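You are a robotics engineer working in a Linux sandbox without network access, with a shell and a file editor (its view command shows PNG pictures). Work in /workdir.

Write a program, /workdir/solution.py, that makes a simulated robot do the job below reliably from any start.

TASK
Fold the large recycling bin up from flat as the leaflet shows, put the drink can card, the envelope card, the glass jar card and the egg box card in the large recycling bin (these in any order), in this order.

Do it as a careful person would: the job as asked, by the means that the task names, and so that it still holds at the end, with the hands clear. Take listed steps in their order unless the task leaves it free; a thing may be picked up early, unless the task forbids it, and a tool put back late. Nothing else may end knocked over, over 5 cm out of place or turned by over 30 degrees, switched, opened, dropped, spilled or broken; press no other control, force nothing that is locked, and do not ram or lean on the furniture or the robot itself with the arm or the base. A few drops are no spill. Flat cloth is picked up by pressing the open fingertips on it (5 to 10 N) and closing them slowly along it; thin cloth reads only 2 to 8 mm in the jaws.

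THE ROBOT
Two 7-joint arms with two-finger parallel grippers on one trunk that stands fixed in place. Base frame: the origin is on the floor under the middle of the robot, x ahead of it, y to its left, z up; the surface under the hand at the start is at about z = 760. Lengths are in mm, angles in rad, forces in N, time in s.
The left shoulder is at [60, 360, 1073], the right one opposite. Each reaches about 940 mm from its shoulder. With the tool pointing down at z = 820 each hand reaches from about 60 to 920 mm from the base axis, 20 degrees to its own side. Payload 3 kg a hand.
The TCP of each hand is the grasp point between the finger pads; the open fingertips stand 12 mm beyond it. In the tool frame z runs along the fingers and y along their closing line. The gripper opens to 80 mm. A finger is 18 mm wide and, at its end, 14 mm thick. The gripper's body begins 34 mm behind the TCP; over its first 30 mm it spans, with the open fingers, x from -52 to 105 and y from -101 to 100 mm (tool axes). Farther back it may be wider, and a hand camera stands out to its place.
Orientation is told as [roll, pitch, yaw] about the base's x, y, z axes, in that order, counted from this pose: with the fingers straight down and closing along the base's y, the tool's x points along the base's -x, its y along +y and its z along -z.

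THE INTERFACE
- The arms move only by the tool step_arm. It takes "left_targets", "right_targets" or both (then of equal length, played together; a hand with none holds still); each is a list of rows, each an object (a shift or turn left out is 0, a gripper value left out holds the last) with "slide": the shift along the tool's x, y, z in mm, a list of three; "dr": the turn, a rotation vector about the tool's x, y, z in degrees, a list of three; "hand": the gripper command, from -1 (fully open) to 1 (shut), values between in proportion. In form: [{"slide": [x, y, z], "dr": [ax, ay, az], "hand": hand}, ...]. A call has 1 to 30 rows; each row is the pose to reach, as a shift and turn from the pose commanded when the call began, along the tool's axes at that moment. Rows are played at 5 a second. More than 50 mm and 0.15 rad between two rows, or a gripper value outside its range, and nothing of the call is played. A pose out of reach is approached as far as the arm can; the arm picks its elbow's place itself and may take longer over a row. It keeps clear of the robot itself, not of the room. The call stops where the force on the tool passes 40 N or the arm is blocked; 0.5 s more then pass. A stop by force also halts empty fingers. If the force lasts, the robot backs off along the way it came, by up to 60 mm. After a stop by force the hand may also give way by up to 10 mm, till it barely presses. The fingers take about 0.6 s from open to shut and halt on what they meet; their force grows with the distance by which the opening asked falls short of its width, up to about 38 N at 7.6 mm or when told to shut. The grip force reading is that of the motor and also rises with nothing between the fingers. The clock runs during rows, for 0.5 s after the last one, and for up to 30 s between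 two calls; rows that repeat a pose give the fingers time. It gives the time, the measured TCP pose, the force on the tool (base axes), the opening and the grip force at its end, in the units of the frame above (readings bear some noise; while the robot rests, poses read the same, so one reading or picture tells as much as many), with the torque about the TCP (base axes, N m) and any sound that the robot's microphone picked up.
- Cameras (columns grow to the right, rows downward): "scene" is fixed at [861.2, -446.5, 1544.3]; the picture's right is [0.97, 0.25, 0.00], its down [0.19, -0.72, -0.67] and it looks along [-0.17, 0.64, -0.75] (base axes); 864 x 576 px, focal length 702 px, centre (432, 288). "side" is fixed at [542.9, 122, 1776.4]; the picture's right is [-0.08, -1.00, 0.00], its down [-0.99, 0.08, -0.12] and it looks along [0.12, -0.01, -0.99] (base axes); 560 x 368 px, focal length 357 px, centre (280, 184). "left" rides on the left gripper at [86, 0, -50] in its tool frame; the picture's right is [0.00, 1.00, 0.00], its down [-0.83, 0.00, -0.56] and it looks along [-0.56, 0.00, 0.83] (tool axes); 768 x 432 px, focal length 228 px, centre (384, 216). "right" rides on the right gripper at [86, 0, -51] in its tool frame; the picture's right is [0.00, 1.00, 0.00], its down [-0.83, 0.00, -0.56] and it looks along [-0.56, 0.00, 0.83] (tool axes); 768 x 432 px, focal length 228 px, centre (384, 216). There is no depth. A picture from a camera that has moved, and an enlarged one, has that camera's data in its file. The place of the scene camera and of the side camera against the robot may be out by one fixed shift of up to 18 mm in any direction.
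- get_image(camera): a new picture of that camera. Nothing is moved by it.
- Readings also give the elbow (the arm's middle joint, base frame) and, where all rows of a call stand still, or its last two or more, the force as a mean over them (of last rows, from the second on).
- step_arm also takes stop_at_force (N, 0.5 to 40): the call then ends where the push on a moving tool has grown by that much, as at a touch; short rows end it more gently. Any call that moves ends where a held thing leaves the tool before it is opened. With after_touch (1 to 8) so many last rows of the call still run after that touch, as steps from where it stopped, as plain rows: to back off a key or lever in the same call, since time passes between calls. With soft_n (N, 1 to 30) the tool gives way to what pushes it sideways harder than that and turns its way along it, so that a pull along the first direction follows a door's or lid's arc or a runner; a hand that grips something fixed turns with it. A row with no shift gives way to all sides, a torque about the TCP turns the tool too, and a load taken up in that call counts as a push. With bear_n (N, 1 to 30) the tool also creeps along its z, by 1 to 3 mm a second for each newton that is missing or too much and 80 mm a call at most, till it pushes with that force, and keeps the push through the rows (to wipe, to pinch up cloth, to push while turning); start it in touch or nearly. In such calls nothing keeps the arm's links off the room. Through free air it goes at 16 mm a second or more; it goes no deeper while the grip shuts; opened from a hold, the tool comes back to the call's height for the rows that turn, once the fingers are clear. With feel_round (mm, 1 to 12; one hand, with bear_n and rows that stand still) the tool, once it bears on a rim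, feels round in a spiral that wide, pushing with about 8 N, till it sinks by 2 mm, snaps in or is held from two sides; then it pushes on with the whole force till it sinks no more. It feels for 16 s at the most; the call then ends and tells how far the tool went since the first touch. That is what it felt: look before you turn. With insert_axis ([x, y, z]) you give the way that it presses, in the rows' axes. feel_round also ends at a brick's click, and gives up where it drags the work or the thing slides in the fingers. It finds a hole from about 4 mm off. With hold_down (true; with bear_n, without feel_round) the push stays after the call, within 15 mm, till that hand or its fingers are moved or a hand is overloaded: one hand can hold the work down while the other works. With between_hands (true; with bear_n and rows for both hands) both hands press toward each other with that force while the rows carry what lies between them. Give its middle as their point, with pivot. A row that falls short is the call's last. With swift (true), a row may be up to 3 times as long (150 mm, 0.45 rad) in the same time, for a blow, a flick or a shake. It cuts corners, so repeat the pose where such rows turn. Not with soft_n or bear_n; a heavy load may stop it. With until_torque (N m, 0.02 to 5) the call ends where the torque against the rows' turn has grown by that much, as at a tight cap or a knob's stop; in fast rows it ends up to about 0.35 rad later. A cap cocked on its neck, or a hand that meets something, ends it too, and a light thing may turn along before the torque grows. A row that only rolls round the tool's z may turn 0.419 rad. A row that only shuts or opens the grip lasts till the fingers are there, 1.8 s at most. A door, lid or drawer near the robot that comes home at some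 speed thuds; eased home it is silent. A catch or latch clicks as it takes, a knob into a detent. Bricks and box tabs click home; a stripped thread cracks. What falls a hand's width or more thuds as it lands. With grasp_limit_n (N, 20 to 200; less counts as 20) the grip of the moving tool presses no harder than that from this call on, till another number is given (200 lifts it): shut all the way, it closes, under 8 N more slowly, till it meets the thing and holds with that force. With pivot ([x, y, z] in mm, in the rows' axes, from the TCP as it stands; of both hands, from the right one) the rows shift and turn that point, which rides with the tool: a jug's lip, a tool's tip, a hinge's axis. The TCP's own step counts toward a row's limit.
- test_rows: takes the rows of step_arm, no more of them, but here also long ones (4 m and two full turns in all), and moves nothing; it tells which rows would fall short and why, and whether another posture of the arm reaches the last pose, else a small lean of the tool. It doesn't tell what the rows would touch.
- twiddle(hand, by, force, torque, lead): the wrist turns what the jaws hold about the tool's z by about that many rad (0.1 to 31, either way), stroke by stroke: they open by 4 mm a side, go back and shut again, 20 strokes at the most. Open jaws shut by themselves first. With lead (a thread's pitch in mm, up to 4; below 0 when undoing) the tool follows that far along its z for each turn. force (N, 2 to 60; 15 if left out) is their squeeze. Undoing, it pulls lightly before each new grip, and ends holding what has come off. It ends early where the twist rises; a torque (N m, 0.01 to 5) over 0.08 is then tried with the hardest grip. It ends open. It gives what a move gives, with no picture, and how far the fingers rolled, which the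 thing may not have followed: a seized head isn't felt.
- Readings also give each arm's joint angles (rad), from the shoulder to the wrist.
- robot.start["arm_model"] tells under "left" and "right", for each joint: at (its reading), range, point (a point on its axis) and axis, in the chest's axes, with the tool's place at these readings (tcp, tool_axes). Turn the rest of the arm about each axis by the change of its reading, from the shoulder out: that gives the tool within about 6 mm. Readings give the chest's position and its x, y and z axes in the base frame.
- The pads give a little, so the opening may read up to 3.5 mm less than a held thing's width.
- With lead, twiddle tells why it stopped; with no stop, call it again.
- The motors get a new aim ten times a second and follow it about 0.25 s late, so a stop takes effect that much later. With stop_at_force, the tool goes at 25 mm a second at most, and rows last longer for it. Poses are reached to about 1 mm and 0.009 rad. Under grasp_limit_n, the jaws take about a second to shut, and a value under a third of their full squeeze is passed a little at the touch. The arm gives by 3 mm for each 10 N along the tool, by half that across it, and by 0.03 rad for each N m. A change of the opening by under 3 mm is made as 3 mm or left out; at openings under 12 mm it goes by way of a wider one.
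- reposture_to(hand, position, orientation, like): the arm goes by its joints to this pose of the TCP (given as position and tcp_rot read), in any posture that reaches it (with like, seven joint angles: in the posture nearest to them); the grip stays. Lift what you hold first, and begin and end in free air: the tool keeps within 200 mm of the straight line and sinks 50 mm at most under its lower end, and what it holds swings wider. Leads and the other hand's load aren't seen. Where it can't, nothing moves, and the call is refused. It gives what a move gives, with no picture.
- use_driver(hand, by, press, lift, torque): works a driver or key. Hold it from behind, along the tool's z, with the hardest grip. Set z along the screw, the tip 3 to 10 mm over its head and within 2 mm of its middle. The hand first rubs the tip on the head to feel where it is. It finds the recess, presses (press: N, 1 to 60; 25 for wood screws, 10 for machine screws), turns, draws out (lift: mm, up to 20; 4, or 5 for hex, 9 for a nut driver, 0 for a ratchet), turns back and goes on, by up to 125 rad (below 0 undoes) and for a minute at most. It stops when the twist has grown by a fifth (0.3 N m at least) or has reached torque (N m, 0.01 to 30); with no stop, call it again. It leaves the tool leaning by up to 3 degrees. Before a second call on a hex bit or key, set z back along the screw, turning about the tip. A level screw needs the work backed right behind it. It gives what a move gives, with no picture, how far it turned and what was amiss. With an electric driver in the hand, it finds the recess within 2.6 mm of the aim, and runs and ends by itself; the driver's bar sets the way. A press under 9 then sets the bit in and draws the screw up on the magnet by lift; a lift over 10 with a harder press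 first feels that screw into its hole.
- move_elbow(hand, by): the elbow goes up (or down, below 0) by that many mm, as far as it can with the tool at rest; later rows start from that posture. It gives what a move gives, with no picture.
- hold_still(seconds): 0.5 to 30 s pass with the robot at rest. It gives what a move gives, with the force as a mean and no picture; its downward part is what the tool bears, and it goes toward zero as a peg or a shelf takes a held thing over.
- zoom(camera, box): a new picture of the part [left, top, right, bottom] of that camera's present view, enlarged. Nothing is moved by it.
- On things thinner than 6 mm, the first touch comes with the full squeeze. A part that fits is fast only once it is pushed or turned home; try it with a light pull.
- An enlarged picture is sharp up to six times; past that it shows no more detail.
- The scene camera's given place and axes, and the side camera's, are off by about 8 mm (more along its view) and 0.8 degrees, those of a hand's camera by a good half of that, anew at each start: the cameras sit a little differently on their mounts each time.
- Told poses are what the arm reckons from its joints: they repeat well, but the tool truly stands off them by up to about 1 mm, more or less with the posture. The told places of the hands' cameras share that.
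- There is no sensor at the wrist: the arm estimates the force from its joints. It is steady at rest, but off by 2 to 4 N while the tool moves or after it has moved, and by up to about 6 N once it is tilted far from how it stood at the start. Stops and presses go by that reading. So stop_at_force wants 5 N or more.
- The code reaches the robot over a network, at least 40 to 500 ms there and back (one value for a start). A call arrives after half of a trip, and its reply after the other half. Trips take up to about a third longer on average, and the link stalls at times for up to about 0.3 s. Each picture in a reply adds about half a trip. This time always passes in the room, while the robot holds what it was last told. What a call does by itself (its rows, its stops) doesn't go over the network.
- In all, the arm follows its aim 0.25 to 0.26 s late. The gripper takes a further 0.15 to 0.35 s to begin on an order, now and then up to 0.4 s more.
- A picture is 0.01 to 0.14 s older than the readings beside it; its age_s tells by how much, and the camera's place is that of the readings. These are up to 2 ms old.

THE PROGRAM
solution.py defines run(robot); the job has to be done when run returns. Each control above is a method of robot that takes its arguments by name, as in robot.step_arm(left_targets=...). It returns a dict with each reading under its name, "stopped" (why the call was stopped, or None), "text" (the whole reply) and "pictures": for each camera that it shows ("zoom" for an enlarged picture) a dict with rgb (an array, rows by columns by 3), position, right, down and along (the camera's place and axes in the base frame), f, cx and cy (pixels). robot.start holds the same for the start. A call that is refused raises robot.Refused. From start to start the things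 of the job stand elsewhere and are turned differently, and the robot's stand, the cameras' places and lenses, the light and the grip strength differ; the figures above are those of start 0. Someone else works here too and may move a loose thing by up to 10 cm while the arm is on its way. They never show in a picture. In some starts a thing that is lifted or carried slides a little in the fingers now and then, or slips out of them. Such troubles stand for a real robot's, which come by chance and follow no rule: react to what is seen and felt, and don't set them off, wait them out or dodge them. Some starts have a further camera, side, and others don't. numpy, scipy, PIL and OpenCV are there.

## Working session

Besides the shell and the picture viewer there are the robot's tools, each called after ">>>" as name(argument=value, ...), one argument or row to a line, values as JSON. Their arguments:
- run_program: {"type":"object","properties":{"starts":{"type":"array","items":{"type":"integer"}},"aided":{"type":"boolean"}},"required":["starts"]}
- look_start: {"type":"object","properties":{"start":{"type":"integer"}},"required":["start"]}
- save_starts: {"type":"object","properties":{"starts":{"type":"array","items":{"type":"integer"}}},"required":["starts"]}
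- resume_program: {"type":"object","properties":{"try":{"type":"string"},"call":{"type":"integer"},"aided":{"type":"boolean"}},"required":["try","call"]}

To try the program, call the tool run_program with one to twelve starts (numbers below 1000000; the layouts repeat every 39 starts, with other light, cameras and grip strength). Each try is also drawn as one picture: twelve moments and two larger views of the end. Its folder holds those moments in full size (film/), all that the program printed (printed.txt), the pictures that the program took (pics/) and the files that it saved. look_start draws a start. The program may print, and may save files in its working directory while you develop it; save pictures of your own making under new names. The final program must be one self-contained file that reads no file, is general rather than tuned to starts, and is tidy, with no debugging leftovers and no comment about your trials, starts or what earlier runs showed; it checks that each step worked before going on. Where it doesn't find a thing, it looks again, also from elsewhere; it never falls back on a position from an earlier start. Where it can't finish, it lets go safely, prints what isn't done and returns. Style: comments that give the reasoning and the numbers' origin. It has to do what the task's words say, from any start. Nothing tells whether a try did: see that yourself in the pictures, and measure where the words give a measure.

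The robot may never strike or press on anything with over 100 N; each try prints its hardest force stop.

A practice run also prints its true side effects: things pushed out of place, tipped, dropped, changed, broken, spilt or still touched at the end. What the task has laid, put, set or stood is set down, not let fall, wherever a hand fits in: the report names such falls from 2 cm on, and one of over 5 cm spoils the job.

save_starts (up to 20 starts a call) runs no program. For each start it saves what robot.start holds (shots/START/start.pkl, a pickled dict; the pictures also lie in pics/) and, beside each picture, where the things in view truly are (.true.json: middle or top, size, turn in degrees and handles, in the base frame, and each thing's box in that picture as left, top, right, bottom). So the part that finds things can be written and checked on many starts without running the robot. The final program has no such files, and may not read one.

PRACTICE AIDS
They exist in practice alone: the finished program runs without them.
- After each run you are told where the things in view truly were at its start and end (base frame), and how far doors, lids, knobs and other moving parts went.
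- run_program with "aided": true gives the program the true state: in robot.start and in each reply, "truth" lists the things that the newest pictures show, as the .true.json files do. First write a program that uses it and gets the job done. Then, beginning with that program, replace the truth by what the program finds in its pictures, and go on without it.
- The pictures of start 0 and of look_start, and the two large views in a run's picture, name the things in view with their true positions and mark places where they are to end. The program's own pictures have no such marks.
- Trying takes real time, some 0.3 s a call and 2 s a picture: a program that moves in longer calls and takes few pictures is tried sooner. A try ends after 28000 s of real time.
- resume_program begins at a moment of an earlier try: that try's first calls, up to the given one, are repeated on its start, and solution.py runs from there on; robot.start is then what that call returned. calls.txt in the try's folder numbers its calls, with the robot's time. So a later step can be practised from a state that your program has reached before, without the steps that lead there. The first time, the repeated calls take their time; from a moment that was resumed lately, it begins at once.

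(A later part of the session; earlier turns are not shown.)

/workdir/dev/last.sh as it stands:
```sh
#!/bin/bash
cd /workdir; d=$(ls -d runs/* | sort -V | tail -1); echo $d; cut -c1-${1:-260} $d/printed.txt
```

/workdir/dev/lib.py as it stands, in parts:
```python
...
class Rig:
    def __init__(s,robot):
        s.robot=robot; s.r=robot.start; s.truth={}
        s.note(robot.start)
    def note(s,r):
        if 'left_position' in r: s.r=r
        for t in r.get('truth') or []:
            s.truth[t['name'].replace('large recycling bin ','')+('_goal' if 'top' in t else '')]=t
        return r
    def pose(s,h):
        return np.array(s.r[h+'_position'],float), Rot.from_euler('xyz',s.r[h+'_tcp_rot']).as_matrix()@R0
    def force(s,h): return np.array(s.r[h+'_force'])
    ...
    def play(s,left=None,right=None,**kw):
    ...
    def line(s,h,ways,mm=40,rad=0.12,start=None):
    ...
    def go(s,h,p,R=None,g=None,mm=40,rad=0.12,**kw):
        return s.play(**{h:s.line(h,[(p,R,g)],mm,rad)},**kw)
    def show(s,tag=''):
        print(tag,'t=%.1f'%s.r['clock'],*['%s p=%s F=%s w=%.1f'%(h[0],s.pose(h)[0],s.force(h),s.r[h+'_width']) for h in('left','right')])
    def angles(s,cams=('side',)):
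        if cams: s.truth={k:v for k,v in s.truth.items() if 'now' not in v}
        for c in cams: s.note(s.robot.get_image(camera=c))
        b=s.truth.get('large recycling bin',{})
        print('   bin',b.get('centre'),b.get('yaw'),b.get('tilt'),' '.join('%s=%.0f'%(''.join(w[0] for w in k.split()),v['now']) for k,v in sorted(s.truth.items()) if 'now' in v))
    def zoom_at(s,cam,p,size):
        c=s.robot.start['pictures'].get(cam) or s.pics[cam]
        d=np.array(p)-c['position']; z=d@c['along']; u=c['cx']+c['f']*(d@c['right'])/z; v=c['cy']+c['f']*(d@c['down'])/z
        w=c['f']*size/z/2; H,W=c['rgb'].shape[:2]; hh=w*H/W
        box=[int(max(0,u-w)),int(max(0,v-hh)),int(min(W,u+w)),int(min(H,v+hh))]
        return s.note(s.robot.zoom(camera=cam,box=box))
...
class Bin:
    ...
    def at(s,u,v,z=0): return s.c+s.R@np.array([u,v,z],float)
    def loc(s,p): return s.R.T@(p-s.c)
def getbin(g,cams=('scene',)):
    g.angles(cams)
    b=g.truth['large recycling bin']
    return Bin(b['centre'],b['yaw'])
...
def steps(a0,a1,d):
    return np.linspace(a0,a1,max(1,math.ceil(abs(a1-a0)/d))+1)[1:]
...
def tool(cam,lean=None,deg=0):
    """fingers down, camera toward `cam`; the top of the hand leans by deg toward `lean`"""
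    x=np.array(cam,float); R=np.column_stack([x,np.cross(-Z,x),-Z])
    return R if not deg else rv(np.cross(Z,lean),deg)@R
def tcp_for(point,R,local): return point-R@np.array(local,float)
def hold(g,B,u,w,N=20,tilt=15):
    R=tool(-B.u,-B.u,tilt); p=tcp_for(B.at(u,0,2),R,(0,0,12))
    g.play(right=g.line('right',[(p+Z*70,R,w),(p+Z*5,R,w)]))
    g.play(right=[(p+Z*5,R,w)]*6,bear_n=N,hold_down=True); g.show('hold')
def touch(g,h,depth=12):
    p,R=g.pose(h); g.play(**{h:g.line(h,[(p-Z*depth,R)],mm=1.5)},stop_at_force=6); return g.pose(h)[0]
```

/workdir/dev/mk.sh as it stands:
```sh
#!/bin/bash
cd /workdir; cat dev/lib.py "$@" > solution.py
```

>>> run_program(
  starts=[12],
  aided=true,
)

```text
start 12: the program ran to its end; ended at 35 s after 24 calls; force stops 0; side effects: big bin is still touched; picture: runs/015_start12/film.png
truly, at the start (base frame, mm): large recycling bin middle [719.0, 66.0, 761.0], turned 86.0 degrees; drink can card middle [648.0, -216.0, 786.0], turned -61.0 degrees; large recycling bin top [715.0, 66.0, 762.0], turned 86.0 degrees; envelope card middle [694.0, -296.0, 786.0], turned -61.0 degrees; glass jar card middle [708.0, -209.0, 786.0], turned -61.0 degrees; egg box card middle [754.0, -289.0, 786.0], turned -61.0 degrees; sweet wrapper card middle [716.0, -336.0, 786.0], turned -61.0 degrees; large recycling bin right back ear middle [648.0, 166.0, 761.0], turned to -0.0 degrees (shut 90.0, open 0.0); tea bag card middle [671.0, -256.0, 786.0], turned -61.0 degrees; large recycling bin right outer wall middle [726.0, 170.0, 761.0], turned to 0.0 degrees (shut 90.0, open 0.0); large recycling bin back wall middle [640.0, 71.0, 761.0], turned to -0.0 degrees (shut 90.0, open 0.0); large recycling bin right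 wall top middle [728.0, 201.0, 761.0], turned to -0.0 degrees (shut 90.0, open 0.0); large recycling bin right inner wall middle [730.0, 231.0, 761.0], turned to -0.0 degrees (shut 90.0, open 0.0); glue tube card middle [731.0, -249.0, 786.0], turned -61.0 degrees; card holder middle [707.0, -262.0, 769.0], turned -61.0 degrees; large recycling bin right front ear middle [803.0, 156.0, 761.0], turned to -0.0 degrees (shut 90.0, open 0.0)
truly, at the end (base frame, mm): large recycling bin middle [722.0, 68.0, 761.0], turned 86.0 degrees; drink can card middle [648.0, -216.0, 786.0], turned -61.0 degrees; large recycling bin top [718.0, 68.0, 762.0], turned 86.0 degrees; envelope card middle [694.0, -296.0, 786.0], turned -61.0 degrees; glass jar card middle [708.0, -209.0, 786.0], turned -61.0 degrees; egg box card middle [754.0, -289.0, 786.0], turned -61.0 degrees; large recycling bin left outer wall middle [715.0, -36.0, 761.0], turned to 0.0 degrees (shut 90.0, open 0.0); large recycling bin left wall top middle [713.0, -67.0, 761.0], turned to -0.0 degrees (shut 90.0, open 0.0); large recycling bin left back ear middle [638.0, -22.0, 761.0], turned to 0.0 degrees (shut 90.0, open 0.0); large recycling bin left front ear middle [793.0, -32.0, 761.0], turned to 0.0 degrees (shut 90.0, open 0.0); large recycling bin back wall middle [642.0, 73.0, 761.0], turned to 0.0 degrees (shut 90.0, open 0.0); large recycling bin front wall middle [801.0, 63.0, 761.0], turned to 0.0 degrees (shut 90.0, open 0.0); large recycling bin left inner wall middle [711.0, -97.0, 761.0], turned to -0.0 degrees (shut 90.0, open 0.0); large recycling bin right front ear middle [805.0, 159.0, 761.0], turned to -0.0 degrees (shut 90.0, open 0.0); large recycling bin right outer wall middle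 [728.0, 173.0, 761.0], turned to 0.1 degrees (shut 90.0, open 0.0); light bulb card middle [940.0, 35.0, 762.0], turned -57.0 degrees
truly, parts that move: large recycling bin right back ear turns from 90 (shut) to 0 (open) degrees: -0 at the start, -0 to -0 on the way, -0 at the end; large recycling bin right outer wall turns from 90 (shut) to 0 (open) degrees: 0 at the start, 0 to 0.2 on the way, 0.1 at the end; large recycling bin back wall turns from 90 (shut) to 0 (open) degrees: -0 at the start, -0 to -0 on the way, 0 at the end; large recycling bin right wall top turns from 90 (shut) to 0 (open) degrees: -0 at the start, -0 to -0 on the way, -0 at the end; large recycling bin right inner wall turns from 90 (shut) to 0 (open) degrees: -0 at the start, -0 to -0 on the way, -0 at the end; large recycling bin right front ear turns from 90 (shut) to 0 (open) degrees: -0 at the start, -0 to -0 on the way, -0 at the end; large recycling bin left outer wall turns from 90 (shut) to 0 (open) degrees: 0 at the start, 0 to 0 on the way, 0 at the end; large recycling bin left wall top turns from 90 (shut) to 0 (open) degrees: -0 at the start, -0 to -0 on the way, -0 at the end
hold t=5.8 l p=[ 649.8  149.7 1089. ] F=[ 1.6 -1.1 -0.7] w=80.1 r p=[717.1  10.4 775.6] F=[-3.5 -2.7 19. ] w=60.2
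STOPPED stopped in row 6 (left hand): the force on the tool changed by as much as was asked; the commanded pose now lies on the row's line, as far along as the tool got
touch 0.82 t=11.9 l p=[594.5 114.6 773.3] F=[ 0.2 -0.8 -1.6] w=0.0 r p=[717.3  10.6 775.6] F=[-3.2 -2.4 18.8] w=60.2
pushed t=13.6 l p=[602.9 115.  773.4] F=[-0.5 -0.8 -0.5] w=0.0 r p=[717.3  10.7 775.5] F=[-4.6 -3.2 20.8] w=60.2
   bin [721.0, 68.0, 761.0] 86.0 0 bw=0 fw=0 lbe=0 lfe=0 liw=-0 low=0 lwt=-0 rbe=-0 row=0 rwt=-0
20 t=16.3 l p=[606.8 114.  791.6] F=[-0.7  0.1 -0.6] w=0.0 r p=[717.5  10.8 775.6] F=[-4.1 -2.7 20.5] w=60.2
   bin [721.0, 68.0, 761.0] 86.0 0 bw=0 fw=0 lbe=0 lfe=0 liw=-0 low=0 lwt=-0 rbe=-0 row=0 rwt=-0
45 t=18.9 l p=[618.2 112.7 809.9] F=[-1.3 -1.4 -2.1] w=0.0 r p=[717.6  10.9 775.6] F=[-3.7 -2.5 20.3] w=60.2
   bin [721.0, 68.0, 761.0] 86.0 0 bw=0 fw=0 lbe=0 lfe=0 liw=-0 low=0 lwt=-0 rbe=-0 row=0 rwt=-0
   bin [722.0, 68.0, 761.0] 86.0 0 bw=0 fw=0 lbe=0 lfe=0 liw=-0 low=0 lwt=-0 rbe=-0 rfe=-0 row=0
touch 76.82 t=28.3 l p=[828.3  98.9 849.3] F=[0.3 0.  0. ] w=0.0 r p=[717.9  11.1 775.7] F=[-1.4 -1.9 19.7] w=60.2
pushed t=29.4 l p=[828.8  98.9 849.8] F=[-0.6  0.3 -1. ] w=0.0 r p=[718.   11.1 775.7] F=[-1.5 -1.8 19.7] w=60.2
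   bin [722.0, 68.0, 761.0] 86.0 0 bw=0 fw=0 lbe=0 lfe=0 liw=-0 low=0 lwt=-0 rfe=-0 row=0
20 t=30.7 l p=[829.2  99.  850.3] F=[-0.7  0.6 -1. ] w=0.0 r p=[718.   11.2 775.7] F=[-1.4 -1.9 19.8] w=60.2
   bin [722.0, 68.0, 761.0] 86.0 0 bw=0 fw=0 lbe=0 lfe=0 liw=-0 low=0 lwt=-0 rfe=-0 row=0
45 t=32.1 l p=[829.7  99.2 854.7] F=[-0.5  0.8 -1.6] w=0.0 r p=[718.   11.2 775.7] F=[-1.2 -1.7 19.5] w=60.2
   bin [722.0, 68.0, 761.0] 86.0 0 bw=0 fw=0 lbe=0 lfe=0 liw=-0 low=0 lwt=-0 rfe=-0 row=0
   bin [722.0, 68.0, 761.0] 86.0 0 bw=0 fw=0 lbe=0 lfe=0 liw=-0 low=0 lwt=-0 rfe=-0 row=0
```

```bash
cd /workdir; cat runs/015_start12/calls.txt | cut -c1-150 | head -12; cat > dev/e8.py <<'E'
def run(robot):
    g=Rig(robot); B=getbin(g)
    for s in (1,):
        n=B.v*s; H=B.at(40,51*s,0)
        R=tool(B.u,-n,2); lead=np.array([0,-14*np.sign(R[:,1]@n),12])
        P=lambda d,z: (tcp_for(H+n*d+Z*z,R,lead),R,0)
        p=g.pose('left')[0]; z0=(p+R@lead)[2]-760-0.2
        g.play(left=g.line('left',[P(58,z0)],mm=2)); g.show('58')
        for d in (57,56,55,54,53,52,51,50):
            g.play(left=[P(d,z0)]*2); g.show('d=%d'%d); print('      ',B.loc(g.pose('left')[0]+R@lead))
            if g.force('left')@n>5: break
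        g.zoom_at('scene',B.at(40,100*s,10),120); g.angles([])
        r=d
        g.play(left=[P(r*math.cos(a),z0+55*math.sin(a)) for a in np.radians(steps(0,8,1))]); g.show('8'); g.zoom_at('scene',B.at(0,50*s,20),300); g.angles([])
        g.play(left=[P(r*math.cos(a),z0+55*math.sin(a)) for a in np.radians(steps(8,20,2.5))]); g.show('20'); g.zoom_at('scene',B.at(0,50*s,20),300); g.angles([])
        g.play(left=[P(r*math.cos(a),z0+52*math.sin(a)) for a in np.radians(steps(20,45,4))]); g.show('45'); g.zoom_at('scene',B.at(0,50*s,20),300); g.angles([])
        g.play(left=g.line('left',[P(66,25),P(66,90)],mm=10)); g.angles(['scene','side'])
E
dev/mk.sh dev/e8.py
```

```text
1 3.8 s step_arm
2 5.8 s step_arm
3 9.9 s step_arm
4 11.9 s step_arm
5 13.6 s step_arm
6 13.9 s get_image
7 16.3 s step_arm
8 16.6 s zoom
9 18.9 s step_arm
10 19.1 s zoom
11 21.9 s step_arm
12 22.2 s get_image
```

>>> resume_program(
  try="015_start12",
  call=4,
  aided=true,
)

```text
start 12: the program crashed; ended at 18 s after 6 calls; force stops 0; side effects: big bin is still touched; big bin back is still touched; picture: runs/016_start12/film.png
truly, at the start (base frame, mm): large recycling bin middle [719.0, 66.0, 761.0], turned 86.0 degrees; drink can card middle [648.0, -216.0, 786.0], turned -61.0 degrees; large recycling bin top [715.0, 66.0, 762.0], turned 86.0 degrees; envelope card middle [694.0, -296.0, 786.0], turned -61.0 degrees; glass jar card middle [708.0, -209.0, 786.0], turned -61.0 degrees; egg box card middle [754.0, -289.0, 786.0], turned -61.0 degrees; sweet wrapper card middle [716.0, -336.0, 786.0], turned -61.0 degrees; large recycling bin right back ear middle [648.0, 166.0, 761.0], turned to -0.0 degrees (shut 90.0, open 0.0); tea bag card middle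 [671.0, -256.0, 786.0], turned -61.0 degrees; large recycling bin right outer wall middle [726.0, 170.0, 761.0], turned to 0.0 degrees (shut 90.0, open 0.0); large recycling bin back wall middle [640.0, 71.0, 761.0], turned to -0.0 degrees (shut 90.0, open 0.0); large recycling bin right wall top middle [728.0, 201.0, 761.0], turned to -0.0 degrees (shut 90.0, open 0.0); large recycling bin right inner wall middle [730.0, 231.0, 761.0], turned to -0.0 degrees (shut 90.0, open 0.0); glue tube card middle [731.0, -249.0, 786.0], turned -61.0 degrees; card holder middle [707.0, -262.0, 769.0], turned -61.0 degrees; large recycling bin right front ear middle [803.0, 156.0, 761.0], turned to -0.0 degrees (shut 90.0, open 0.0)
truly, at the end (base frame, mm): large recycling bin middle [721.0, 68.0, 761.0], turned 86.0 degrees; drink can card middle [648.0, -216.0, 786.0], turned -61.0 degrees; large recycling bin top [717.0, 68.0, 762.0], turned 86.0 degrees; envelope card middle [694.0, -296.0, 786.0], turned -61.0 degrees; glass jar card middle [708.0, -209.0, 786.0], turned -61.0 degrees; egg box card middle [754.0, -289.0, 786.0], turned -61.0 degrees; large recycling bin left outer wall middle [715.0, -36.0, 761.0], turned to 0.0 degrees (shut 90.0, open 0.0); large recycling bin back wall middle [642.0, 73.0, 761.0], turned to 0.0 degrees (shut 90.0, open 0.0); large recycling bin right back ear middle [650.0, 168.0, 761.0], turned to -0.0 degrees (shut 90.0, open 0.0); large recycling bin left wall top middle [713.0, -67.0, 761.0], turned to -0.0 degrees (shut 90.0, open 0.0); large recycling bin left back ear middle [638.0, -23.0, 761.0], turned to 0.0 degrees (shut 90.0, open 0.0); large recycling bin left front ear middle [793.0, -33.0, 761.0], turned to 0.0 degrees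 (shut 90.0, open 0.0); large recycling bin front wall middle [801.0, 63.0, 761.0], turned to 0.0 degrees (shut 90.0, open 0.0); large recycling bin left inner wall middle [711.0, -97.0, 761.0], turned to -0.0 degrees (shut 90.0, open 0.0); large recycling bin right outer wall middle [728.0, 172.0, 761.0], turned to 0.1 degrees (shut 90.0, open 0.0); large recycling bin right wall top middle [730.0, 203.0, 761.0], turned to -0.0 degrees (shut 90.0, open 0.0)
truly, parts that move: large recycling bin right back ear turns from 90 (shut) to 0 (open) degrees: -0 at the start, -0 to -0 on the way, -0 at the end; large recycling bin right outer wall turns from 90 (shut) to 0 (open) degrees: 0 at the start, 0 to 0.2 on the way, 0.1 at the end; large recycling bin back wall turns from 90 (shut) to 0 (open) degrees: -0 at the start, -0 to -0 on the way, 0 at the end; large recycling bin right wall top turns from 90 (shut) to 0 (open) degrees: -0 at the start, -0 to -0 on the way, -0 at the end; large recycling bin right inner wall turns from 90 (shut) to 0 (open) degrees: -0 at the start, -0 to -0 on the way, -0 at the end; large recycling bin right front ear turns from 90 (shut) to 0 (open) degrees: -0 at the start, -0 to -0 on the way, -0 at the end; large recycling bin left outer wall turns from 90 (shut) to 0 (open) degrees: 0 at the start, 0 to 0 on the way, 0 at the end; large recycling bin left wall top turns from 90 (shut) to 0 (open) degrees: -0 at the start, -0 to -0 on the way, -0 at the end
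   bin [721.0, 68.0, 761.0] 86.0 0 bw=0 fw=0 lbe=0 lfe=0 liw=-0 low=0 lwt=-0 rbe=-0 row=0 rwt=-0
58 t=13.8 l p=[601.4 116.7 773.2] F=[-3.4 -1.3  0.2] w=0.0 r p=[717.6  10.6 775.6] F=[-4.4 -3.2 20.3] w=60.2
d=57 t=14.9 l p=[603.  116.4 773.2] F=[-0.5  0.9  0.7] w=0.0 r p=[717.6  10.7 775.5] F=[-3.9 -3.  20.2] w=60.2
       [ 40.1 107.5   0.7]
d=56 t=16.1 l p=[603.1 116.4 773.2] F=[-1.3  0.7  1.4] w=0.0 r p=[717.7  10.7 775.6] F=[-4.1 -2.8 20.4] w=60.2
       [ 40.1 107.4   0.7]
d=55 t=17.2 l p=[603.7 116.1 773.3] F=[-3.1 -0.3  1.6] w=0.0 r p=[717.7  10.7 775.6] F=[-3.7 -2.5 20.3] w=60.2
       [ 39.8 106.8   0.8]
d=54 t=18.4 l p=[603.9 116.  773.2] F=[-7.6  0.7  2.5] w=0.0 r p=[717.8  10.8 775.6] F=[-3.  -2.3 19.8] w=60.2
       [ 39.7 106.6   0.7]
Traceback (most recent call last):
  File "solution.py", line 119, in run
    g.zoom_at('scene',B.at(40,100*s,10),120); g.angles([])
    ~~~~~~~~~^^^^^^^^^^^^^^^^^^^^^^^^^^^^^^^
  File "solution.py", line 59, in zoom_at
    c=s.robot.start['pictures'].get(cam) or s.pics[cam]
                                            ^^^^^^
AttributeError: 'Rig' object has no attribute 'pics'
```

```bash
cd /workdir; python3 - <<'E'
s=open('dev/lib.py').read()
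s=s.replace("s.robot=robot; s.r=robot.start; s.truth={}","s.robot=robot; s.r=robot.start; s.truth={}; s.pics={}")
s=s.replace("        if 'left_position' in r: s.r=r\n","        if 'left_position' in r: s.r=r\n        s.pics.update(r.get('pictures') or {})\n")
s=s.replace("        c=s.robot.start['pictures'].get(cam) or s.pics[cam]\n","        if cam not in s.pics: s.note(s.robot.get_image(camera=cam))\n        c=s.pics[cam]\n")
open('dev/lib.py','w').write(s)
E
dev/mk.sh dev/e8.py
```

```text
(no output)
```

>>> resume_program(
  try="015_start12",
  call=4,
  aided=true,
)

```text
start 12: the program ran to its end; ended at 30 s after 16 calls; force stops 0; side effects: big bin is still touched; picture: runs/017_start12/film.png
truly, at the start (base frame, mm): large recycling bin middle [719.0, 66.0, 761.0], turned 86.0 degrees; drink can card middle [648.0, -216.0, 786.0], turned -61.0 degrees; large recycling bin top [715.0, 66.0, 762.0], turned 86.0 degrees; envelope card middle [694.0, -296.0, 786.0], turned -61.0 degrees; glass jar card middle [708.0, -209.0, 786.0], turned -61.0 degrees; egg box card middle [754.0, -289.0, 786.0], turned -61.0 degrees; sweet wrapper card middle [716.0, -336.0, 786.0], turned -61.0 degrees; large recycling bin right back ear middle [648.0, 166.0, 761.0], turned to -0.0 degrees (shut 90.0, open 0.0); tea bag card middle [671.0, -256.0, 786.0], turned -61.0 degrees; large recycling bin right outer wall middle [726.0, 170.0, 761.0], turned to 0.0 degrees (shut 90.0, open 0.0); large recycling bin back wall middle [640.0, 71.0, 761.0], turned to -0.0 degrees (shut 90.0, open 0.0); large recycling bin right wall top middle [728.0, 201.0, 761.0], turned to -0.0 degrees (shut 90.0, open 0.0); large recycling bin right inner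 wall middle [730.0, 231.0, 761.0], turned to -0.0 degrees (shut 90.0, open 0.0); glue tube card middle [731.0, -249.0, 786.0], turned -61.0 degrees; card holder middle [707.0, -262.0, 769.0], turned -61.0 degrees; large recycling bin right front ear middle [803.0, 156.0, 761.0], turned to -0.0 degrees (shut 90.0, open 0.0)
truly, at the end (base frame, mm): large recycling bin middle [723.0, 68.0, 761.0], turned 86.0 degrees; drink can card middle [648.0, -216.0, 786.0], turned -61.0 degrees; large recycling bin top [719.0, 68.0, 762.0], turned 86.0 degrees; envelope card middle [694.0, -296.0, 786.0], turned -61.0 degrees; glass jar card middle [708.0, -209.0, 786.0], turned -61.0 degrees; egg box card middle [754.0, -289.0, 786.0], turned -61.0 degrees; large recycling bin left outer wall middle [715.0, -36.0, 761.0], turned to 0.0 degrees (shut 90.0, open 0.0); large recycling bin left wall top middle [713.0, -67.0, 761.0], turned to -0.0 degrees (shut 90.0, open 0.0); large recycling bin left back ear middle [639.0, -22.0, 768.0], turned to 0.0 degrees (shut 90.0, open 0.0); large recycling bin left front ear middle [794.0, -34.0, 761.0], turned to 0.0 degrees (shut 90.0, open 0.0); large recycling bin back wall middle [645.0, 74.0, 769.0], turned to 16.0 degrees (shut 90.0, open 0.0); large recycling bin front wall middle [803.0, 62.0, 761.0], turned to 0.0 degrees (shut 90.0, open 0.0); large recycling bin left inner wall middle [710.0, -97.0, 761.0], turned to -0.0 degrees (shut 90.0, open 0.0); large recycling bin right back ear middle [654.0, 169.0, 768.0], turned to 0.0 degrees (shut 90.0, open 0.0); large recycling bin right outer wall middle [732.0, 172.0, 761.0], turned to 0.0 degrees (shut 90.0, open 0.0); large recycling bin right front ear middle [809.0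, 157.0, 761.0], turned to -0.0 degrees (shut 90.0, open 0.0)
truly, parts that move: large recycling bin right back ear turns from 90 (shut) to 0 (open) degrees: -0 at the start, -0 to -0 on the way, 0 at the end; large recycling bin right outer wall turns from 90 (shut) to 0 (open) degrees: 0 at the start, 0 to 0.2 on the way, 0 at the end; large recycling bin back wall turns from 90 (shut) to 0 (open) degrees: -0 at the start, -0 to 40.9 on the way, 16 at the end; large recycling bin right wall top turns from 90 (shut) to 0 (open) degrees: -0 at the start, -0 to -0 on the way, -0 at the end; large recycling bin right inner wall turns from 90 (shut) to 0 (open) degrees: -0 at the start, -0 to -0 on the way, -0 at the end; large recycling bin right front ear turns from 90 (shut) to 0 (open) degrees: -0 at the start, -0 to -0 on the way, -0 at the end; large recycling bin left outer wall turns from 90 (shut) to 0 (open) degrees: 0 at the start, 0 to 0 on the way, 0 at the end; large recycling bin left wall top turns from 90 (shut) to 0 (open) degrees: -0 at the start, -0 to -0 on the way, -0 at the end
   bin [721.0, 68.0, 761.0] 86.0 0 bw=0 fw=0 lbe=0 lfe=0 liw=-0 low=0 lwt=-0 rbe=-0 row=0 rwt=-0
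58 t=13.8 l p=[601.4 116.7 773.2] F=[-3.4 -1.4  0.3] w=0.0 r p=[717.6  10.6 775.6] F=[-4.1 -2.9 20.2] w=60.2
d=57 t=14.9 l p=[603.  116.4 773.2] F=[-0.4  0.9  0.6] w=0.0 r p=[717.6  10.7 775.5] F=[-4.1 -3.2 20.4] w=60.2
       [ 40.1 107.5   0.7]
d=56 t=16.1 l p=[603.1 116.4 773.2] F=[-1.3  0.6  1.4] w=0.0 r p=[717.7  10.7 775.6] F=[-4.1 -2.8 20.3] w=60.2
       [ 40.1 107.4   0.7]
d=55 t=17.2 l p=[603.7 116.1 773.2] F=[-4.   0.5  2.7] w=0.0 r p=[717.7  10.7 775.6] F=[-3.7 -2.7 20.4] w=60.2
       [ 39.8 106.8   0.7]
d=54 t=18.3 l p=[603.9 116.2 773.2] F=[-6.3  0.9  3.5] w=0.0 r p=[717.8  10.8 775.6] F=[-3.2 -2.4 19.9] w=60.2
       [ 39.9 106.6   0.7]
   bin [721.0, 68.0, 761.0] 86.0 0 bw=0 fw=0 lbe=0 lfe=0 liw=-0 low=0 lwt=-0 rbe=-0 row=0 rwt=-0
8 t=21.0 l p=[606.6 117.3 777.8] F=[-4.8  0.8 -1.9] w=0.0 r p=[718.7  10.9 775.8] F=[ 0.1 -2.  18.7] w=60.0
   bin [723.0, 68.0, 761.0] 86.0 0 bw=5 fw=0 lbe=0 lfe=0 liw=-0 low=0 lwt=-0 rbe=0 row=0 rwt=-0
20 t=23.1 l p=[609.2 115.9 792.2] F=[-2.4  0.5 -1.9] w=0.0 r p=[718.8  11.  775.8] F=[ 0.4 -1.8 18.7] w=60.0
   bin [723.0, 68.0, 761.0] 86.0 0 bw=18 fw=0 lbe=0 lfe=0 liw=-0 low=0 lwt=-0 rbe=0 row=0 rwt=-0
45 t=25.6 l p=[620.9 115.2 811.4] F=[-5.6  3.4  0.6] w=0.0 r p=[718.8  11.1 775.8] F=[ 1.6 -1.7 19.9] w=60.0
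   bin [724.0, 68.0, 761.0] 85.0 0 bw=41 fw=0 lbe=0 lfe=0 liw=-0 low=0 lwt=-0 rbe=0 row=0 rwt=-0
   bin [723.0, 68.0, 761.0] 86.0 0 bw=16 fw=0 lbe=0 lfe=0 liw=-0 low=0 lwt=-0 rbe=0 rfe=-0 row=0
```

```bash
cd /workdir; cat > dev/e9.py <<'E'
def run(robot):
    g=Rig(robot); B=getbin(g)
    p,R=g.pose('right'); g.go('right',p+Z*40)
    hold(g,B,-152,76)
    B=getbin(g)
    s=1
    n=B.v*s; H=B.at(30,51*s,1)
    R=tool(B.u,-n,2); lead=np.array([0,-14*np.sign(R[:,1]@n),12])
    P=lambda d,z: (tcp_for(H+n*d+Z*z,R,lead),R,0)
    def A(t):
        a=math.radians(t)
        if t<=90: return P(57*math.cos(a)-1.5,57*math.sin(a)-12)
        return P(45*math.cos(a)+math.sin(a),45*math.sin(a)-math.cos(a))
    g.play(left=g.line('left',[P(62,60),P(62,4)]))
    t0=16
    g.play(left=g.line('left',[A(t0)],mm=3)); g.show('at')
    for t1 in (50,90,130,150,160,168,174,178):
        g.play(left=[A(t) for t in steps(t0,t1,5)]); t0=t1
        g.show('fold %d'%t1); g.zoom_at('scene',B.at(0,20,20),300); g.angles([])
        if np.linalg.norm(g.force('left'))>20: break
    g.play(left=[A(t) for t in steps(t0,70,8)])
    g.play(left=g.line('left',[P(40,45),P(40,100)])); g.angles(['scene'])
E
dev/mk.sh dev/e9.py; tail -3 runs/017_start12/calls.txt
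```

```text
18 29.0 s step_arm
19 29.2 s get_image
20 29.6 s get_image
```

>>> resume_program(
  try="017_start12",
  call=20,
  aided=true,
)

```text
start 12: the program ran to its end; ended at 58 s after 24 calls; force stops 0; side effects: big bin left inner is still touched; picture: runs/018_start12/film.png
truly, at the start (base frame, mm): large recycling bin middle [719.0, 66.0, 761.0], turned 86.0 degrees; drink can card middle [648.0, -216.0, 786.0], turned -61.0 degrees; large recycling bin top [715.0, 66.0, 762.0], turned 86.0 degrees; envelope card middle [694.0, -296.0, 786.0], turned -61.0 degrees; glass jar card middle [708.0, -209.0, 786.0], turned -61.0 degrees; egg box card middle [754.0, -289.0, 786.0], turned -61.0 degrees; sweet wrapper card middle [716.0, -336.0, 786.0], turned -61.0 degrees; large recycling bin right back ear middle [648.0, 166.0, 761.0], turned to -0.0 degrees (shut 90.0, open 0.0); tea bag card middle [671.0, -256.0, 786.0], turned -61.0 degrees; large recycling bin right outer wall middle [726.0, 170.0, 761.0], turned to 0.0 degrees (shut 90.0, open 0.0); large recycling bin back wall middle [640.0, 71.0, 761.0], turned to -0.0 degrees (shut 90.0, open 0.0); large recycling bin right wall top middle [728.0, 201.0, 761.0], turned to -0.0 degrees (shut 90.0, open 0.0); large recycling bin right inner wall middle [730.0, 231.0, 761.0], turned to -0.0 degrees (shut 90.0, open 0.0); glue tube card middle [731.0, -249.0, 786.0], turned -61.0 degrees; card holder middle [707.0, -262.0, 769.0], turned -61.0 degrees; large recycling bin right front ear middle [803.0, 156.0, 761.0], turned to -0.0 degrees (shut 90.0, open 0.0)
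truly, at the end (base frame, mm): large recycling bin middle [726.0, 70.0, 761.0], turned 85.0 degrees; drink can card middle [648.0, -216.0, 786.0], turned -61.0 degrees; large recycling bin top [722.0, 70.0, 762.0], turned 85.0 degrees; envelope card middle [694.0, -296.0, 786.0], turned -61.0 degrees; glass jar card middle [708.0, -209.0, 786.0], turned -61.0 degrees; egg box card middle [754.0, -289.0, 786.0], turned -61.0 degrees; large recycling bin left inner wall middle [712.0, -95.0, 761.0], turned to 0.8 degrees (shut 90.0, open 0.0); large recycling bin left wall top middle [714.0, -65.0, 761.0], turned to -0.7 degrees (shut 90.0, open 0.0); large recycling bin left outer wall middle [717.0, -35.0, 761.0], turned to -0.0 degrees (shut 90.0, open 0.0); large recycling bin left back ear middle [655.0, -15.0, 789.0], turned to -39.8 degrees (shut 90.0, open 0.0); large recycling bin left front ear middle [795.0, -33.0, 761.0], turned to 0.7 degrees (shut 90.0, open 0.0); large recycling bin back wall middle [678.0, 74.0, 790.0], turned to 94.4 degrees (shut 90.0, open 0.0); large recycling bin right back ear middle [671.0, 165.0, 789.0], turned to -39.8 degrees (shut 90.0, open 0.0); glue tube card middle [731.0, -249.0, 786.0], turned -61.0 degrees; large recycling bin right outer wall middle [735.0, 174.0, 761.0], turned to 0.0 degrees (shut 90.0, open 0.0); large recycling bin front wall middle [805.0, 62.0, 761.0], turned to 0.0 degrees (shut 90.0, open 0.0)
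truly, parts that move: large recycling bin right back ear turns from 90 (shut) to 0 (open) degrees: -0 at the start, -80.1 to -0 on the way, -39.8 at the end; large recycling bin right outer wall turns from 90 (shut) to 0 (open) degrees: 0 at the start, 0 to 0.2 on the way, 0 at the end; large recycling bin back wall turns from 90 (shut) to 0 (open) degrees: -0 at the start, -0 to 168.7 on the way, 94.4 at the end; large recycling bin right wall top turns from 90 (shut) to 0 (open) degrees: -0 at the start, -0 to -0 on the way, 0 at the end; large recycling bin right inner wall turns from 90 (shut) to 0 (open) degrees: -0 at the start, -0 to -0 on the way, -0 at the end; large recycling bin right front ear turns from 90 (shut) to 0 (open) degrees: -0 at the start, -0 to -0 on the way, -0 at the end; large recycling bin left outer wall turns from 90 (shut) to 0 (open) degrees: 0 at the start, -0.1 to 0.6 on the way, -0 at the end; large recycling bin left wall top turns from 90 (shut) to 0 (open) degrees: -0 at the start, -0.7 to -0 on the way, -0.7 at the end
   bin [723.0, 68.0, 761.0] 86.0 0 bw=16 fw=0 lbe=0 lfe=0 liw=-0 low=0 lwt=-0 rbe=0 rfe=-0 row=0
hold t=35.0 l p=[595.4 116.  862.8] F=[ 0.9  0.2 -2.2] w=0.0 r p=[713.6 -84.5 775.7] F=[-1.3 -2.  17.8] w=75.8
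   bin [724.0, 69.0, 761.0] 85.0 0 bw=16 fw=0 lbe=0 lfe=0 liw=0 low=-0 lwt=-0 rbe=0
at t=38.1 l p=[608.9 110.3 776.8] F=[-2.2 -0.4  0.1] w=0.0 r p=[713.9 -84.3 775.6] F=[-1.8 -2.4 19.9] w=76.0
fold 50 t=40.2 l p=[626.9 107.6 806.2] F=[-1.3  2.9 -0.4] w=0.0 r p=[714.  -84.3 775.6] F=[-1.5 -2.4 20. ] w=76.0
   bin [725.0, 69.0, 762.0] 85.0 1 bw=50 fw=0 lbe=0 lfe=1 liw=1 low=1 lwt=-1 rbe=0 row=0 rwt=-0
fold 90 t=42.9 l p=[664.4 104.2 818. ] F=[-1.8  1.  -0.4] w=0.0 r p=[714.1 -84.2 775.6] F=[-1.8 -2.6 20.2] w=76.0
   bin [725.0, 69.0, 761.0] 85.0 0 bw=91 fw=0 lbe=0 lfe=1 liw=1 low=-0 lwt=-1 rbe=0 row=0 rwt=-0
fold 130 t=45.7 l p=[690.2 101.7 809.5] F=[-2.  -0.4  0.5] w=0.0 r p=[714.1 -84.2 775.6] F=[-2.1 -2.3 20.9] w=76.0
   bin [726.0, 69.0, 761.0] 85.0 0 bw=128 fw=0 lbe=0 lfe=1 liw=1 low=-0 lwt=-1 rbe=0 row=0 rwt=-0
fold 150 t=47.6 l p=[699.9 101.6 798.5] F=[-4.9  0.9  4.4] w=0.0 r p=[714.  -84.1 775.5] F=[-0.5 -1.8 19.7] w=76.0
   bin [726.0, 69.0, 761.0] 85.0 0 bw=146 fw=0 lbe=-7 lfe=1 liw=1 low=-0 lwt=-1 rbe=-7 row=0 rwt=0
fold 160 t=49.1 l p=[704.2 101.4 793.8] F=[-7.6  2.5 11.6] w=0.0 r p=[714.2 -83.9 775.6] F=[ 0.4 -1.6 19.3] w=75.8
   bin [727.0, 69.0, 761.0] 85.0 0 bw=152 fw=0 lbe=-20 lfe=1 liw=1 low=-0 lwt=-1 rbe=-20 row=0 rwt=0
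fold 168 t=50.6 l p=[707.5 100.9 786.3] F=[-4.5  3.1 15.1] w=0.0 r p=[714.2 -83.9 775.5] F=[-1.9 -2.6 21.4] w=75.8
   bin [727.0, 69.0, 761.0] 85.0 0 bw=163 fw=0 lbe=-45 lfe=1 liw=1 low=-0 lwt=-1 rbe=-46 row=0 rwt=0
fold 174 t=52.1 l p=[708.7 100.8 781.3] F=[-1.4  4.8 19.4] w=0.0 r p=[714.2 -83.8 775.5] F=[-0.7 -2.2 19.3] w=75.8
   bin [727.0, 69.0, 761.0] 85.0 0 bw=169 fw=0 lbe=-80 lfe=1 liw=1 low=-0 lwt=-1 rbe=-80 row=0 rwt=0
   bin [726.0, 69.0, 761.0] 85.0 0 bw=94 fw=0 lbe=-40 lfe=1 liw=1 low=-0 lwt=-1 rbe=-40 row=0
```

```bash
cd /workdir; python3 - <<'E'
s=open('dev/lib.py').read()
s=s.replace("g.play(right=[(p+Z*5,R,w)]*6,bear_n=N,hold_down=True)","g.play(right=[(p+Z*5,R,w)]*6,bear_n=N,hold_down=True,insert_axis=[float(x) for x in R.T@-Z])")
s+='''
def wall(g,B,s,u=0,top=152,t0=0,dbg=True):
    n=B.v*s; H=B.at(u,51*s,1)
    R=tool(B.u,-n,2); lead=np.array([0,-14*np.sign(R[:,1]@n),12])
    P=lambda d,z: (tcp_for(H+n*d+Z*z,R,lead),R,0)
    g.play(left=g.line('left',[P(66,90),P(66,4)]))
    p=touch(g,'left'); z0=(p+R@lead)[2]-761-0.1; g.show('touch %.2f'%z0)
    g.play(left=g.line('left',[P(50,z0)],mm=1.2),stop_at_force=6); d=(g.pose('left')[0]+R@lead-H)@n; g.show('edge %.1f'%d)
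    H=H+n*(d-57)
    def A(t):
        a=math.radians(t)
        if t<=90: return P(57*math.cos(a)-2,z0+57*math.sin(a)-12*min(1,max(0,t-25)/40))
        return P(45*math.cos(a)+math.sin(a),45*math.sin(a)-math.cos(a))
    g.play(left=[A(0)]*2); g.show('pre')
    for t1 in ((8,16,30,60,top) if dbg else (16,top)):
        g.play(left=[A(t) for t in steps(t0,t1,2 if t1<20 else 6)]); t0=t1
        g.show('fold %d'%t1); g.angles(['scene'])
    g.play(left=[A(t) for t in steps(t0,70,12)])
    g.play(left=g.line('left',[P(30,45),P(30,100)])); g.angles(['scene'])
'''
open('dev/lib.py','w').write(s)
E
cat > dev/e10.py <<'E'
def run(robot):
    g=Rig(robot); B=Bin((634,206),89)
    hold(g,B,-152,76,25)
    for s in (1,-1):
        B=getbin(g)
        wall(g,B,s,-10)
E
dev/mk.sh dev/e10.py
```

```text
(no output)
```

>>> run_program(
  starts=[17],
  aided=true,
)

```text
start 17: the program ran to its end; ended at 52 s after 38 calls; force stops 0; side effects: big bin left inner is still touched; picture: runs/019_start17/film.png
truly, at the start (base frame, mm): large recycling bin middle [634.0, 206.0, 761.0], turned 89.0 degrees; drink can card middle [639.0, -148.0, 786.0], turned -113.0 degrees; large recycling bin top [630.0, 206.0, 762.0], turned 89.0 degrees; envelope card middle [603.0, -233.0, 786.0], turned -113.0 degrees; glass jar card middle [681.0, -191.0, 786.0], turned -113.0 degrees; egg box card middle [645.0, -276.0, 786.0], turned -113.0 degrees; large recycling bin back wall middle [554.0, 208.0, 761.0], turned to -0.0 degrees (shut 90.0, open 0.0); large recycling bin left back ear middle [554.0, 113.0, 761.0], turned to 0.0 degrees (shut 90.0, open 0.0); large recycling bin left outer wall middle [631.0, 102.0, 761.0], turned to 0.0 degrees (shut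 90.0, open 0.0); large recycling bin left wall top middle [631.0, 71.0, 761.0], turned to -0.0 degrees (shut 90.0, open 0.0); large recycling bin front wall middle [714.0, 204.0, 761.0], turned to -0.0 degrees (shut 90.0, open 0.0); large recycling bin right back ear middle [559.0, 304.0, 761.0], turned to -0.0 degrees (shut 90.0, open 0.0); large recycling bin left front ear middle [709.0, 109.0, 761.0], turned to -0.0 degrees (shut 90.0, open 0.0); large recycling bin right outer wall middle [637.0, 311.0, 761.0], turned to 0.0 degrees (shut 90.0, open 0.0); large recycling bin left inner wall middle [630.0, 41.0, 761.0], turned to -0.0 degrees (shut 90.0, open 0.0); glue tube card middle [663.0, -234.0, 786.0], turned -113.0 degrees
truly, at the end (base frame, mm): large recycling bin middle [633.0, 208.0, 761.0], turned 90.0 degrees; drink can card middle [639.0, -148.0, 786.0], turned -113.0 degrees; large recycling bin top [629.0, 208.0, 762.0], turned 90.0 degrees; envelope card middle [603.0, -233.0, 786.0], turned -113.0 degrees; glass jar card middle [681.0, -191.0, 786.0], turned -113.0 degrees; egg box card middle [645.0, -276.0, 786.0], turned -113.0 degrees; large recycling bin left inner wall middle [632.0, 43.0, 761.0], turned to 1.1 degrees (shut 90.0, open 0.0); large recycling bin left wall top middle [632.0, 73.0, 761.0], turned to -1.0 degrees (shut 90.0, open 0.0); large recycling bin left outer wall middle [632.0, 103.0, 761.0], turned to -0.0 degrees (shut 90.0, open 0.0); large recycling bin left front ear middle [690.0, 112.0, 787.0], turned to -4.1 degrees (shut 90.0, open 0.0); large recycling bin front wall middle [690.0, 207.0, 789.0], turned to 77.8 degrees (shut 90.0, open 0.0); large recycling bin left back ear middle [554.0, 113.0, 761.0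], turned to 0.6 degrees (shut 90.0, open 0.0); banana peel card middle [793.0, 224.0, 762.0], turned -59.0 degrees; large recycling bin right front ear middle [692.0, 303.0, 787.0], turned to -4.1 degrees (shut 90.0, open 0.0); cracked cup card middle [823.0, 154.0, 762.0], turned -89.0 degrees; light bulb card middle [788.0, 84.0, 762.0], turned -57.0 degrees
truly, parts that move: large recycling bin back wall turns from 90 (shut) to 0 (open) degrees: -0 at the start, -0 to -0 on the way, 0 at the end; large recycling bin left back ear turns from 90 (shut) to 0 (open) degrees: 0 at the start, 0 to 0.6 on the way, 0.6 at the end; large recycling bin left outer wall turns from 90 (shut) to 0 (open) degrees: 0 at the start, -1 to 0 on the way, -0 at the end; large recycling bin left wall top turns from 90 (shut) to 0 (open) degrees: -0 at the start, -1 to 0.5 on the way, -1 at the end; large recycling bin front wall turns from 90 (shut) to 0 (open) degrees: -0 at the start, -0 to 150.5 on the way, 77.8 at the end; large recycling bin right back ear turns from 90 (shut) to 0 (open) degrees: -0 at the start, -0 to -0 on the way, 0 at the end; large recycling bin left front ear turns from 90 (shut) to 0 (open) degrees: -0 at the start, -12.8 to -0 on the way, -4.1 at the end; large recycling bin right outer wall turns from 90 (shut) to 0 (open) degrees: 0 at the start, 0 to 0 on the way, 0 at the end
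.0 r p=[632.   51.5 775.5] F=[-7.  -3.  24.7] w=76.2
   bin [635.0, 207.0, 761.0] 89.0 0 bw=0 fw=-0 lbe=-0 lfe=-0 liw=1 low=-0 lwt=-1 rbe=0 row=0
fold 60 t=20.4 l p=[534.4 198.7 810.9] F=[ 1.6 -0.4 -0.3] w=0.0 r p=[632.1  51.6 775.5] F=[-7.  -2.9 24.5] w=76.2
   bin [635.0, 207.0, 761.0] 89.0 0 bw=0 fw=-0 lbe=-0 lfe=-0 liw=1 low=-0 lwt=-1 rbe=0 row=0
fold 152 t=24.5 l p=[600.9 197.2 796.4] F=[-0.4 -0.5  0.5] w=0.0 r p=[632.1  51.6 775.5] F=[-6.4 -2.4 24.2] w=76.2
   bin [635.0, 207.0, 761.0] 89.0 0 bw=0 fw=-0 lbe=-0 lfe=-0 liw=1 low=-0 lwt=-1 rbe=0 row=0 rwt=-0
   bin [635.0, 207.0, 761.0] 89.0 0 bw=0 fw=-0 lbe=-0 lfe=-0 liw=1 low=-0 lwt=-1 rbe=0 row=0
   bin [635.0, 207.0, 761.0] 89.0 0 bw=0 fw=-0 lbe=-0 lfe=-0 liw=1 low=-0 lwt=-1 rbe=0 row=0
STOPPED stopped in row 5 (left hand): the force on the tool changed by as much as was asked; the commanded pose now lies on the row's line, as far along as the tool got
touch 0.42 t=33.3 l p=[765.6 194.5 774. ] F=[0.  0.  1.9] w=0.0 r p=[632.6  51.7 775.7] F=[-7.7 -2.9 25.5] w=76.2
STOPPED stopped in row 12 (left hand): the force on the tool changed by as much as was asked; the commanded pose now lies on the row's line, as far along as the tool got
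edge 56.0 t=36.3 l p=[755.4 194.3 773.8] F=[ 0.  -0.3  1.2] w=0.0 r p=[632.7  51.9 775.7] F=[-6.8 -2.7 25.3] w=76.2
pre t=37.3 l p=[754.4 195.6 774.1] F=[ 3.3 -2.2  0.3] w=0.0 r p=[632.7  52.1 775.5] F=[-6.2 -2.1 24.8] w=76.2
fold 8 t=38.8 l p=[753.7 195.4 781.8] F=[ 5.3  1.  -0.6] w=0.0 r p=[632.7  52.2 775.5] F=[-6.2 -2.3 25.1] w=76.2
   bin [633.0, 207.0, 763.0] 89.0 0 fw=6 lbe=-0 lfe=-0 liw=1 low=-1 lwt=0 rfe=0
fold 16 t=40.5 l p=[751.7 195.4 790.4] F=[ 7.2  2.  -0.8] w=0.0 r p=[632.7  52.2 775.5] F=[-5.9 -1.9 24.6] w=76.2
   bin [633.0, 208.0, 764.0] 89.0 1 fw=14 lbe=-0 lfe=-0 liw=1 low=-1 lwt=0 rfe=0
fold 30 t=41.9 l p=[745.9 196.1 801.5] F=[7.1 3.2 1.4] w=0.0 r p=[632.7  52.2 775.5] F=[-7.1 -2.7 26.1] w=76.2
   bin [633.0, 208.0, 761.0] 89.0 0 fw=29 lbe=1 lfe=-0 liw=1 low=-0 lwt=-1 rfe=0
fold 60 t=43.8 l p=[728.3 196.2 819.5] F=[11.3  3.5 10.8] w=0.0 r p=[632.7  52.2 775.5] F=[-5.8 -1.9 24.4] w=76.2
   bin [633.0, 208.0, 761.0] 89.0 0 fw=55 lbe=1 lfe=-0 liw=1 low=0 lwt=-1 rfe=0
fold 152 t=47.9 l p=[658.6 193.7 794.9] F=[11.1 -0.5  9.8] w=0.0 r p=[632.6  52.5 775.5] F=[-5.7 -1.4 24.8] w=76.2
   bin [631.0, 208.0, 761.0] 90.0 0 bw=0 fw=150 lbe=1 lfe=-13 liw=1 low=-0 lwt=-1 rfe=-13 row=0
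   bin [633.0, 208.0, 761.0] 90.0 0 fw=78 lbe=1 lfe=-4 liw=1 low=-0 lwt=-1 rfe=-4
```

```bash
cd /workdir; dev/last.sh | head -16; python3 - <<'E'
import json
for f in ('scene','side'):
    print(json.load(open(f'runs/019_start17/pics/'+sorted(__import__("glob").glob('runs/019_start17/pics/*_scene.json'))[-1].split('/')[-1])).keys())
E
ls runs/019_start17 runs/019_start17/pics | head -40
```

```text
runs/019_start17
hold t=5.7 l p=[595.3 179.7 995.2] F=[-0.3  0.1  0.5] w=79.9 r p=[631.7  51.4 775.5] F=[-7.4 -3.  24.5] w=76.2
   bin [634.0, 207.0, 761.0] 89.0 0 bw=0 fw=-0 lbe=0 lfe=-0 liw=1 low=-0 lwt=-0
STOPPED stopped in row 5 (left hand): the force on the tool changed by as much as was asked; the commanded pose now lies on the row's line, as far along as the tool got
touch -0.58 t=11.5 l p=[503.  199.2 773. ] F=[ 0.7 -0.5  2.1] w=0.0 r p=[631.9  51.5 775.5] F=[-6.7 -3.  24.2] w=76.2
STOPPED stopped in row 3 (left hand): the force on the tool changed by as much as was asked; the commanded pose now lies on the row's line, as far along as the tool got
edge 65.0 t=12.9 l p=[504.3 199.3 773.1] F=[-0.8 -0.7 -0.7] w=0.0 r p=[631.9  51.5 775.5] F=[-6.8 -2.6 24.2] w=76.2
pre t=13.9 l p=[506.  199.7 773. ] F=[-1.3 -0.6  1.8] w=0.0 r p=[632.   51.5 775.5] F=[-6.7 -2.6 23.8] w=76.2
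fold 8 t=15.4 l p=[506.9 199.2 780.5] F=[-0.2 -0.1 -0.6] w=0.0 r p=[632.   51.5 775.5] F=[-6.4 -2.9 23.9] w=76.2
   bin [635.0, 207.0, 761.0] 89.0 0 bw=0 fw=-0 lbe=-0 lfe=-0 liw=1 low=-0 lwt=-1 rbe=0 row=0
fold 16 t=17.0 l p=[508.5 198.9 788.6] F=[ 0.6  0.6 -1. ] w=0.0 r p=[632.   51.5 775.5] F=[-6.7 -2.6 24.2] w=76.2
   bin [635.0, 207.0, 761.0] 89.0 0 bw=0 fw=-0 lbe=-0 lfe=-0 liw=1 low=-0 lwt=-1 rbe=0 row=0
fold 30 t=18.6 l p=[514.1 199.1 800.7] F=[-1.3  0.2 -0.6] w=0.0 r p=[632.   51.5 775.5] F=[-7.  -3.  24.7] w=76.2
   bin [635.0, 207.0, 761.0] 89.0 0 bw=0 fw=-0 lbe=-0 lfe=-0 liw=1 low=-0 lwt=-1 rbe=0 row=0
fold 60 t=20.4 l p=[534.4 198.7 810.9] F=[ 1.6 -0.4 -0.3] w=0.0 r p=[632.1  51.6 775.5] F=[-7.  -2.9 24.5] w=76.2
   bin [635.0, 207.0, 761.0] 89.0 0 bw=0 fw=-0 lbe=-0 lfe=-0 liw=1 low=-0 lwt=-1 rbe=0 row=0
dict_keys(['position', 'right', 'down', 'along', 'f', 'cx', 'cy', 'age_s'])
dict_keys(['position', 'right', 'down', 'along', 'f', 'cx', 'cy', 'age_s'])
runs/019_start17:
calls.txt
film
film.png
pics
printed.txt
solution.py

runs/019_start17/pics:
000_left.json
000_left.png
000_right.json
000_right.png
000_scene.json
000_scene.png
000_side.json
000_side.png
004_scene.json
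004_scene.png
011_scene.json
011_scene.png
013_scene.json
013_scene.png
015_scene.json
015_scene.png
017_scene.json
017_scene.png
019_scene.json
019_scene.png
022_scene.json
022_scene.png
023_scene.json
023_scene.png
030_scene.json
030_scene.png
032_scene.json
032_scene.png
034_scene.json
034_scene.png
036_scene.json
```

```bash
cd /workdir; python3 - <<'E'
s=open('dev/lib.py').read()
s=s[:s.index('def wall(g,B')]
s+='''
cos=lambda d: math.cos(math.radians(d))
sin=lambda d: math.sin(math.radians(d))
def ramp(x,a,b): return min(1,max(0,(x-a)/(b-a)))
def wall(g,B,s,u=-10,top=154):
    n=B.v*s; H=B.at(u,51*s,1)
    R=tool(B.u,-n,2); lead=np.array([0,-14*np.sign(R[:,1]@n),12])
    P=lambda d,z: (tcp_for(H+n*d+Z*z,R,lead),R,0)
    g.play(left=g.line('left',[P(64,90),P(64,3)]))
    p=touch(g,'left'); z0=(p+R@lead)[2]-761+0.2; g.show('touch %.2f'%z0)
    def A(t):
        if t<=90: return P((53-1*ramp(t,0,45))*cos(t),z0+52*sin(t)-8*ramp(t,50,80))
        return P(44*cos(t)+sin(t),44*sin(t)-cos(t))
    g.play(left=g.line('left',[A(0)],mm=3)+[A(0)]+[A(t) for t in (2,4,7,10,14,18)]+[A(t) for t in steps(18,top,8)]); g.show('top'); g.angles(['scene'])
    g.play(left=[A(t) for t in steps(top,80,15)]+[P(25,45),P(25,90)]); g.angles(['scene'])
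def ear(g,B,s,lean=8,top=155,zt=22):
    n=B.v*s; H=B.at(73.4,s*(51+(zt+5)*math.tan(math.radians(lean))),zt)
    R=tool(B.u)
    def A(b,up=0):
        e=B.u*cos(b)-n*sin(b); m=B.u*sin(b)+n*cos(b)
        return (H+e*28+m*(9*abs(sin(b))+14*abs(cos(b))+1)+Z*(12+up),R,0)
    g.play(left=g.line('left',[A(-40,60),A(-40)]))
    t0=-40
    for t1 in (90,top):
        g.play(left=[A(t) for t in steps(t0,t1,12)]); t0=t1; g.show('ear %d'%t1); g.zoom_at('scene',B.at(60,0,20),300); g.angles([])
    g.play(left=[A(t) for t in steps(top,55,20)]+[A(55,30),A(55,60)]); g.zoom_at('scene',B.at(60,0,20),300); g.angles([])
'''
open('dev/lib.py','w').write(s)
E
cat > dev/e11.py <<'E'
def run(robot):
    g=Rig(robot); B=Bin((634,206),89)
    hold(g,B,-152,76,25)
    for s in (1,-1):
        B=getbin(g)
        wall(g,B,s)
    for s in (1,-1):
        B=getbin(g)
        ear(g,B,s)
    p,R=g.pose('left'); g.go('left',p+np.array([0,200,100])); g.zoom_at('scene',B.at(0,0,20),400); g.angles(['side'])
E
dev/mk.sh dev/e11.py
```

```text
(no output)
```

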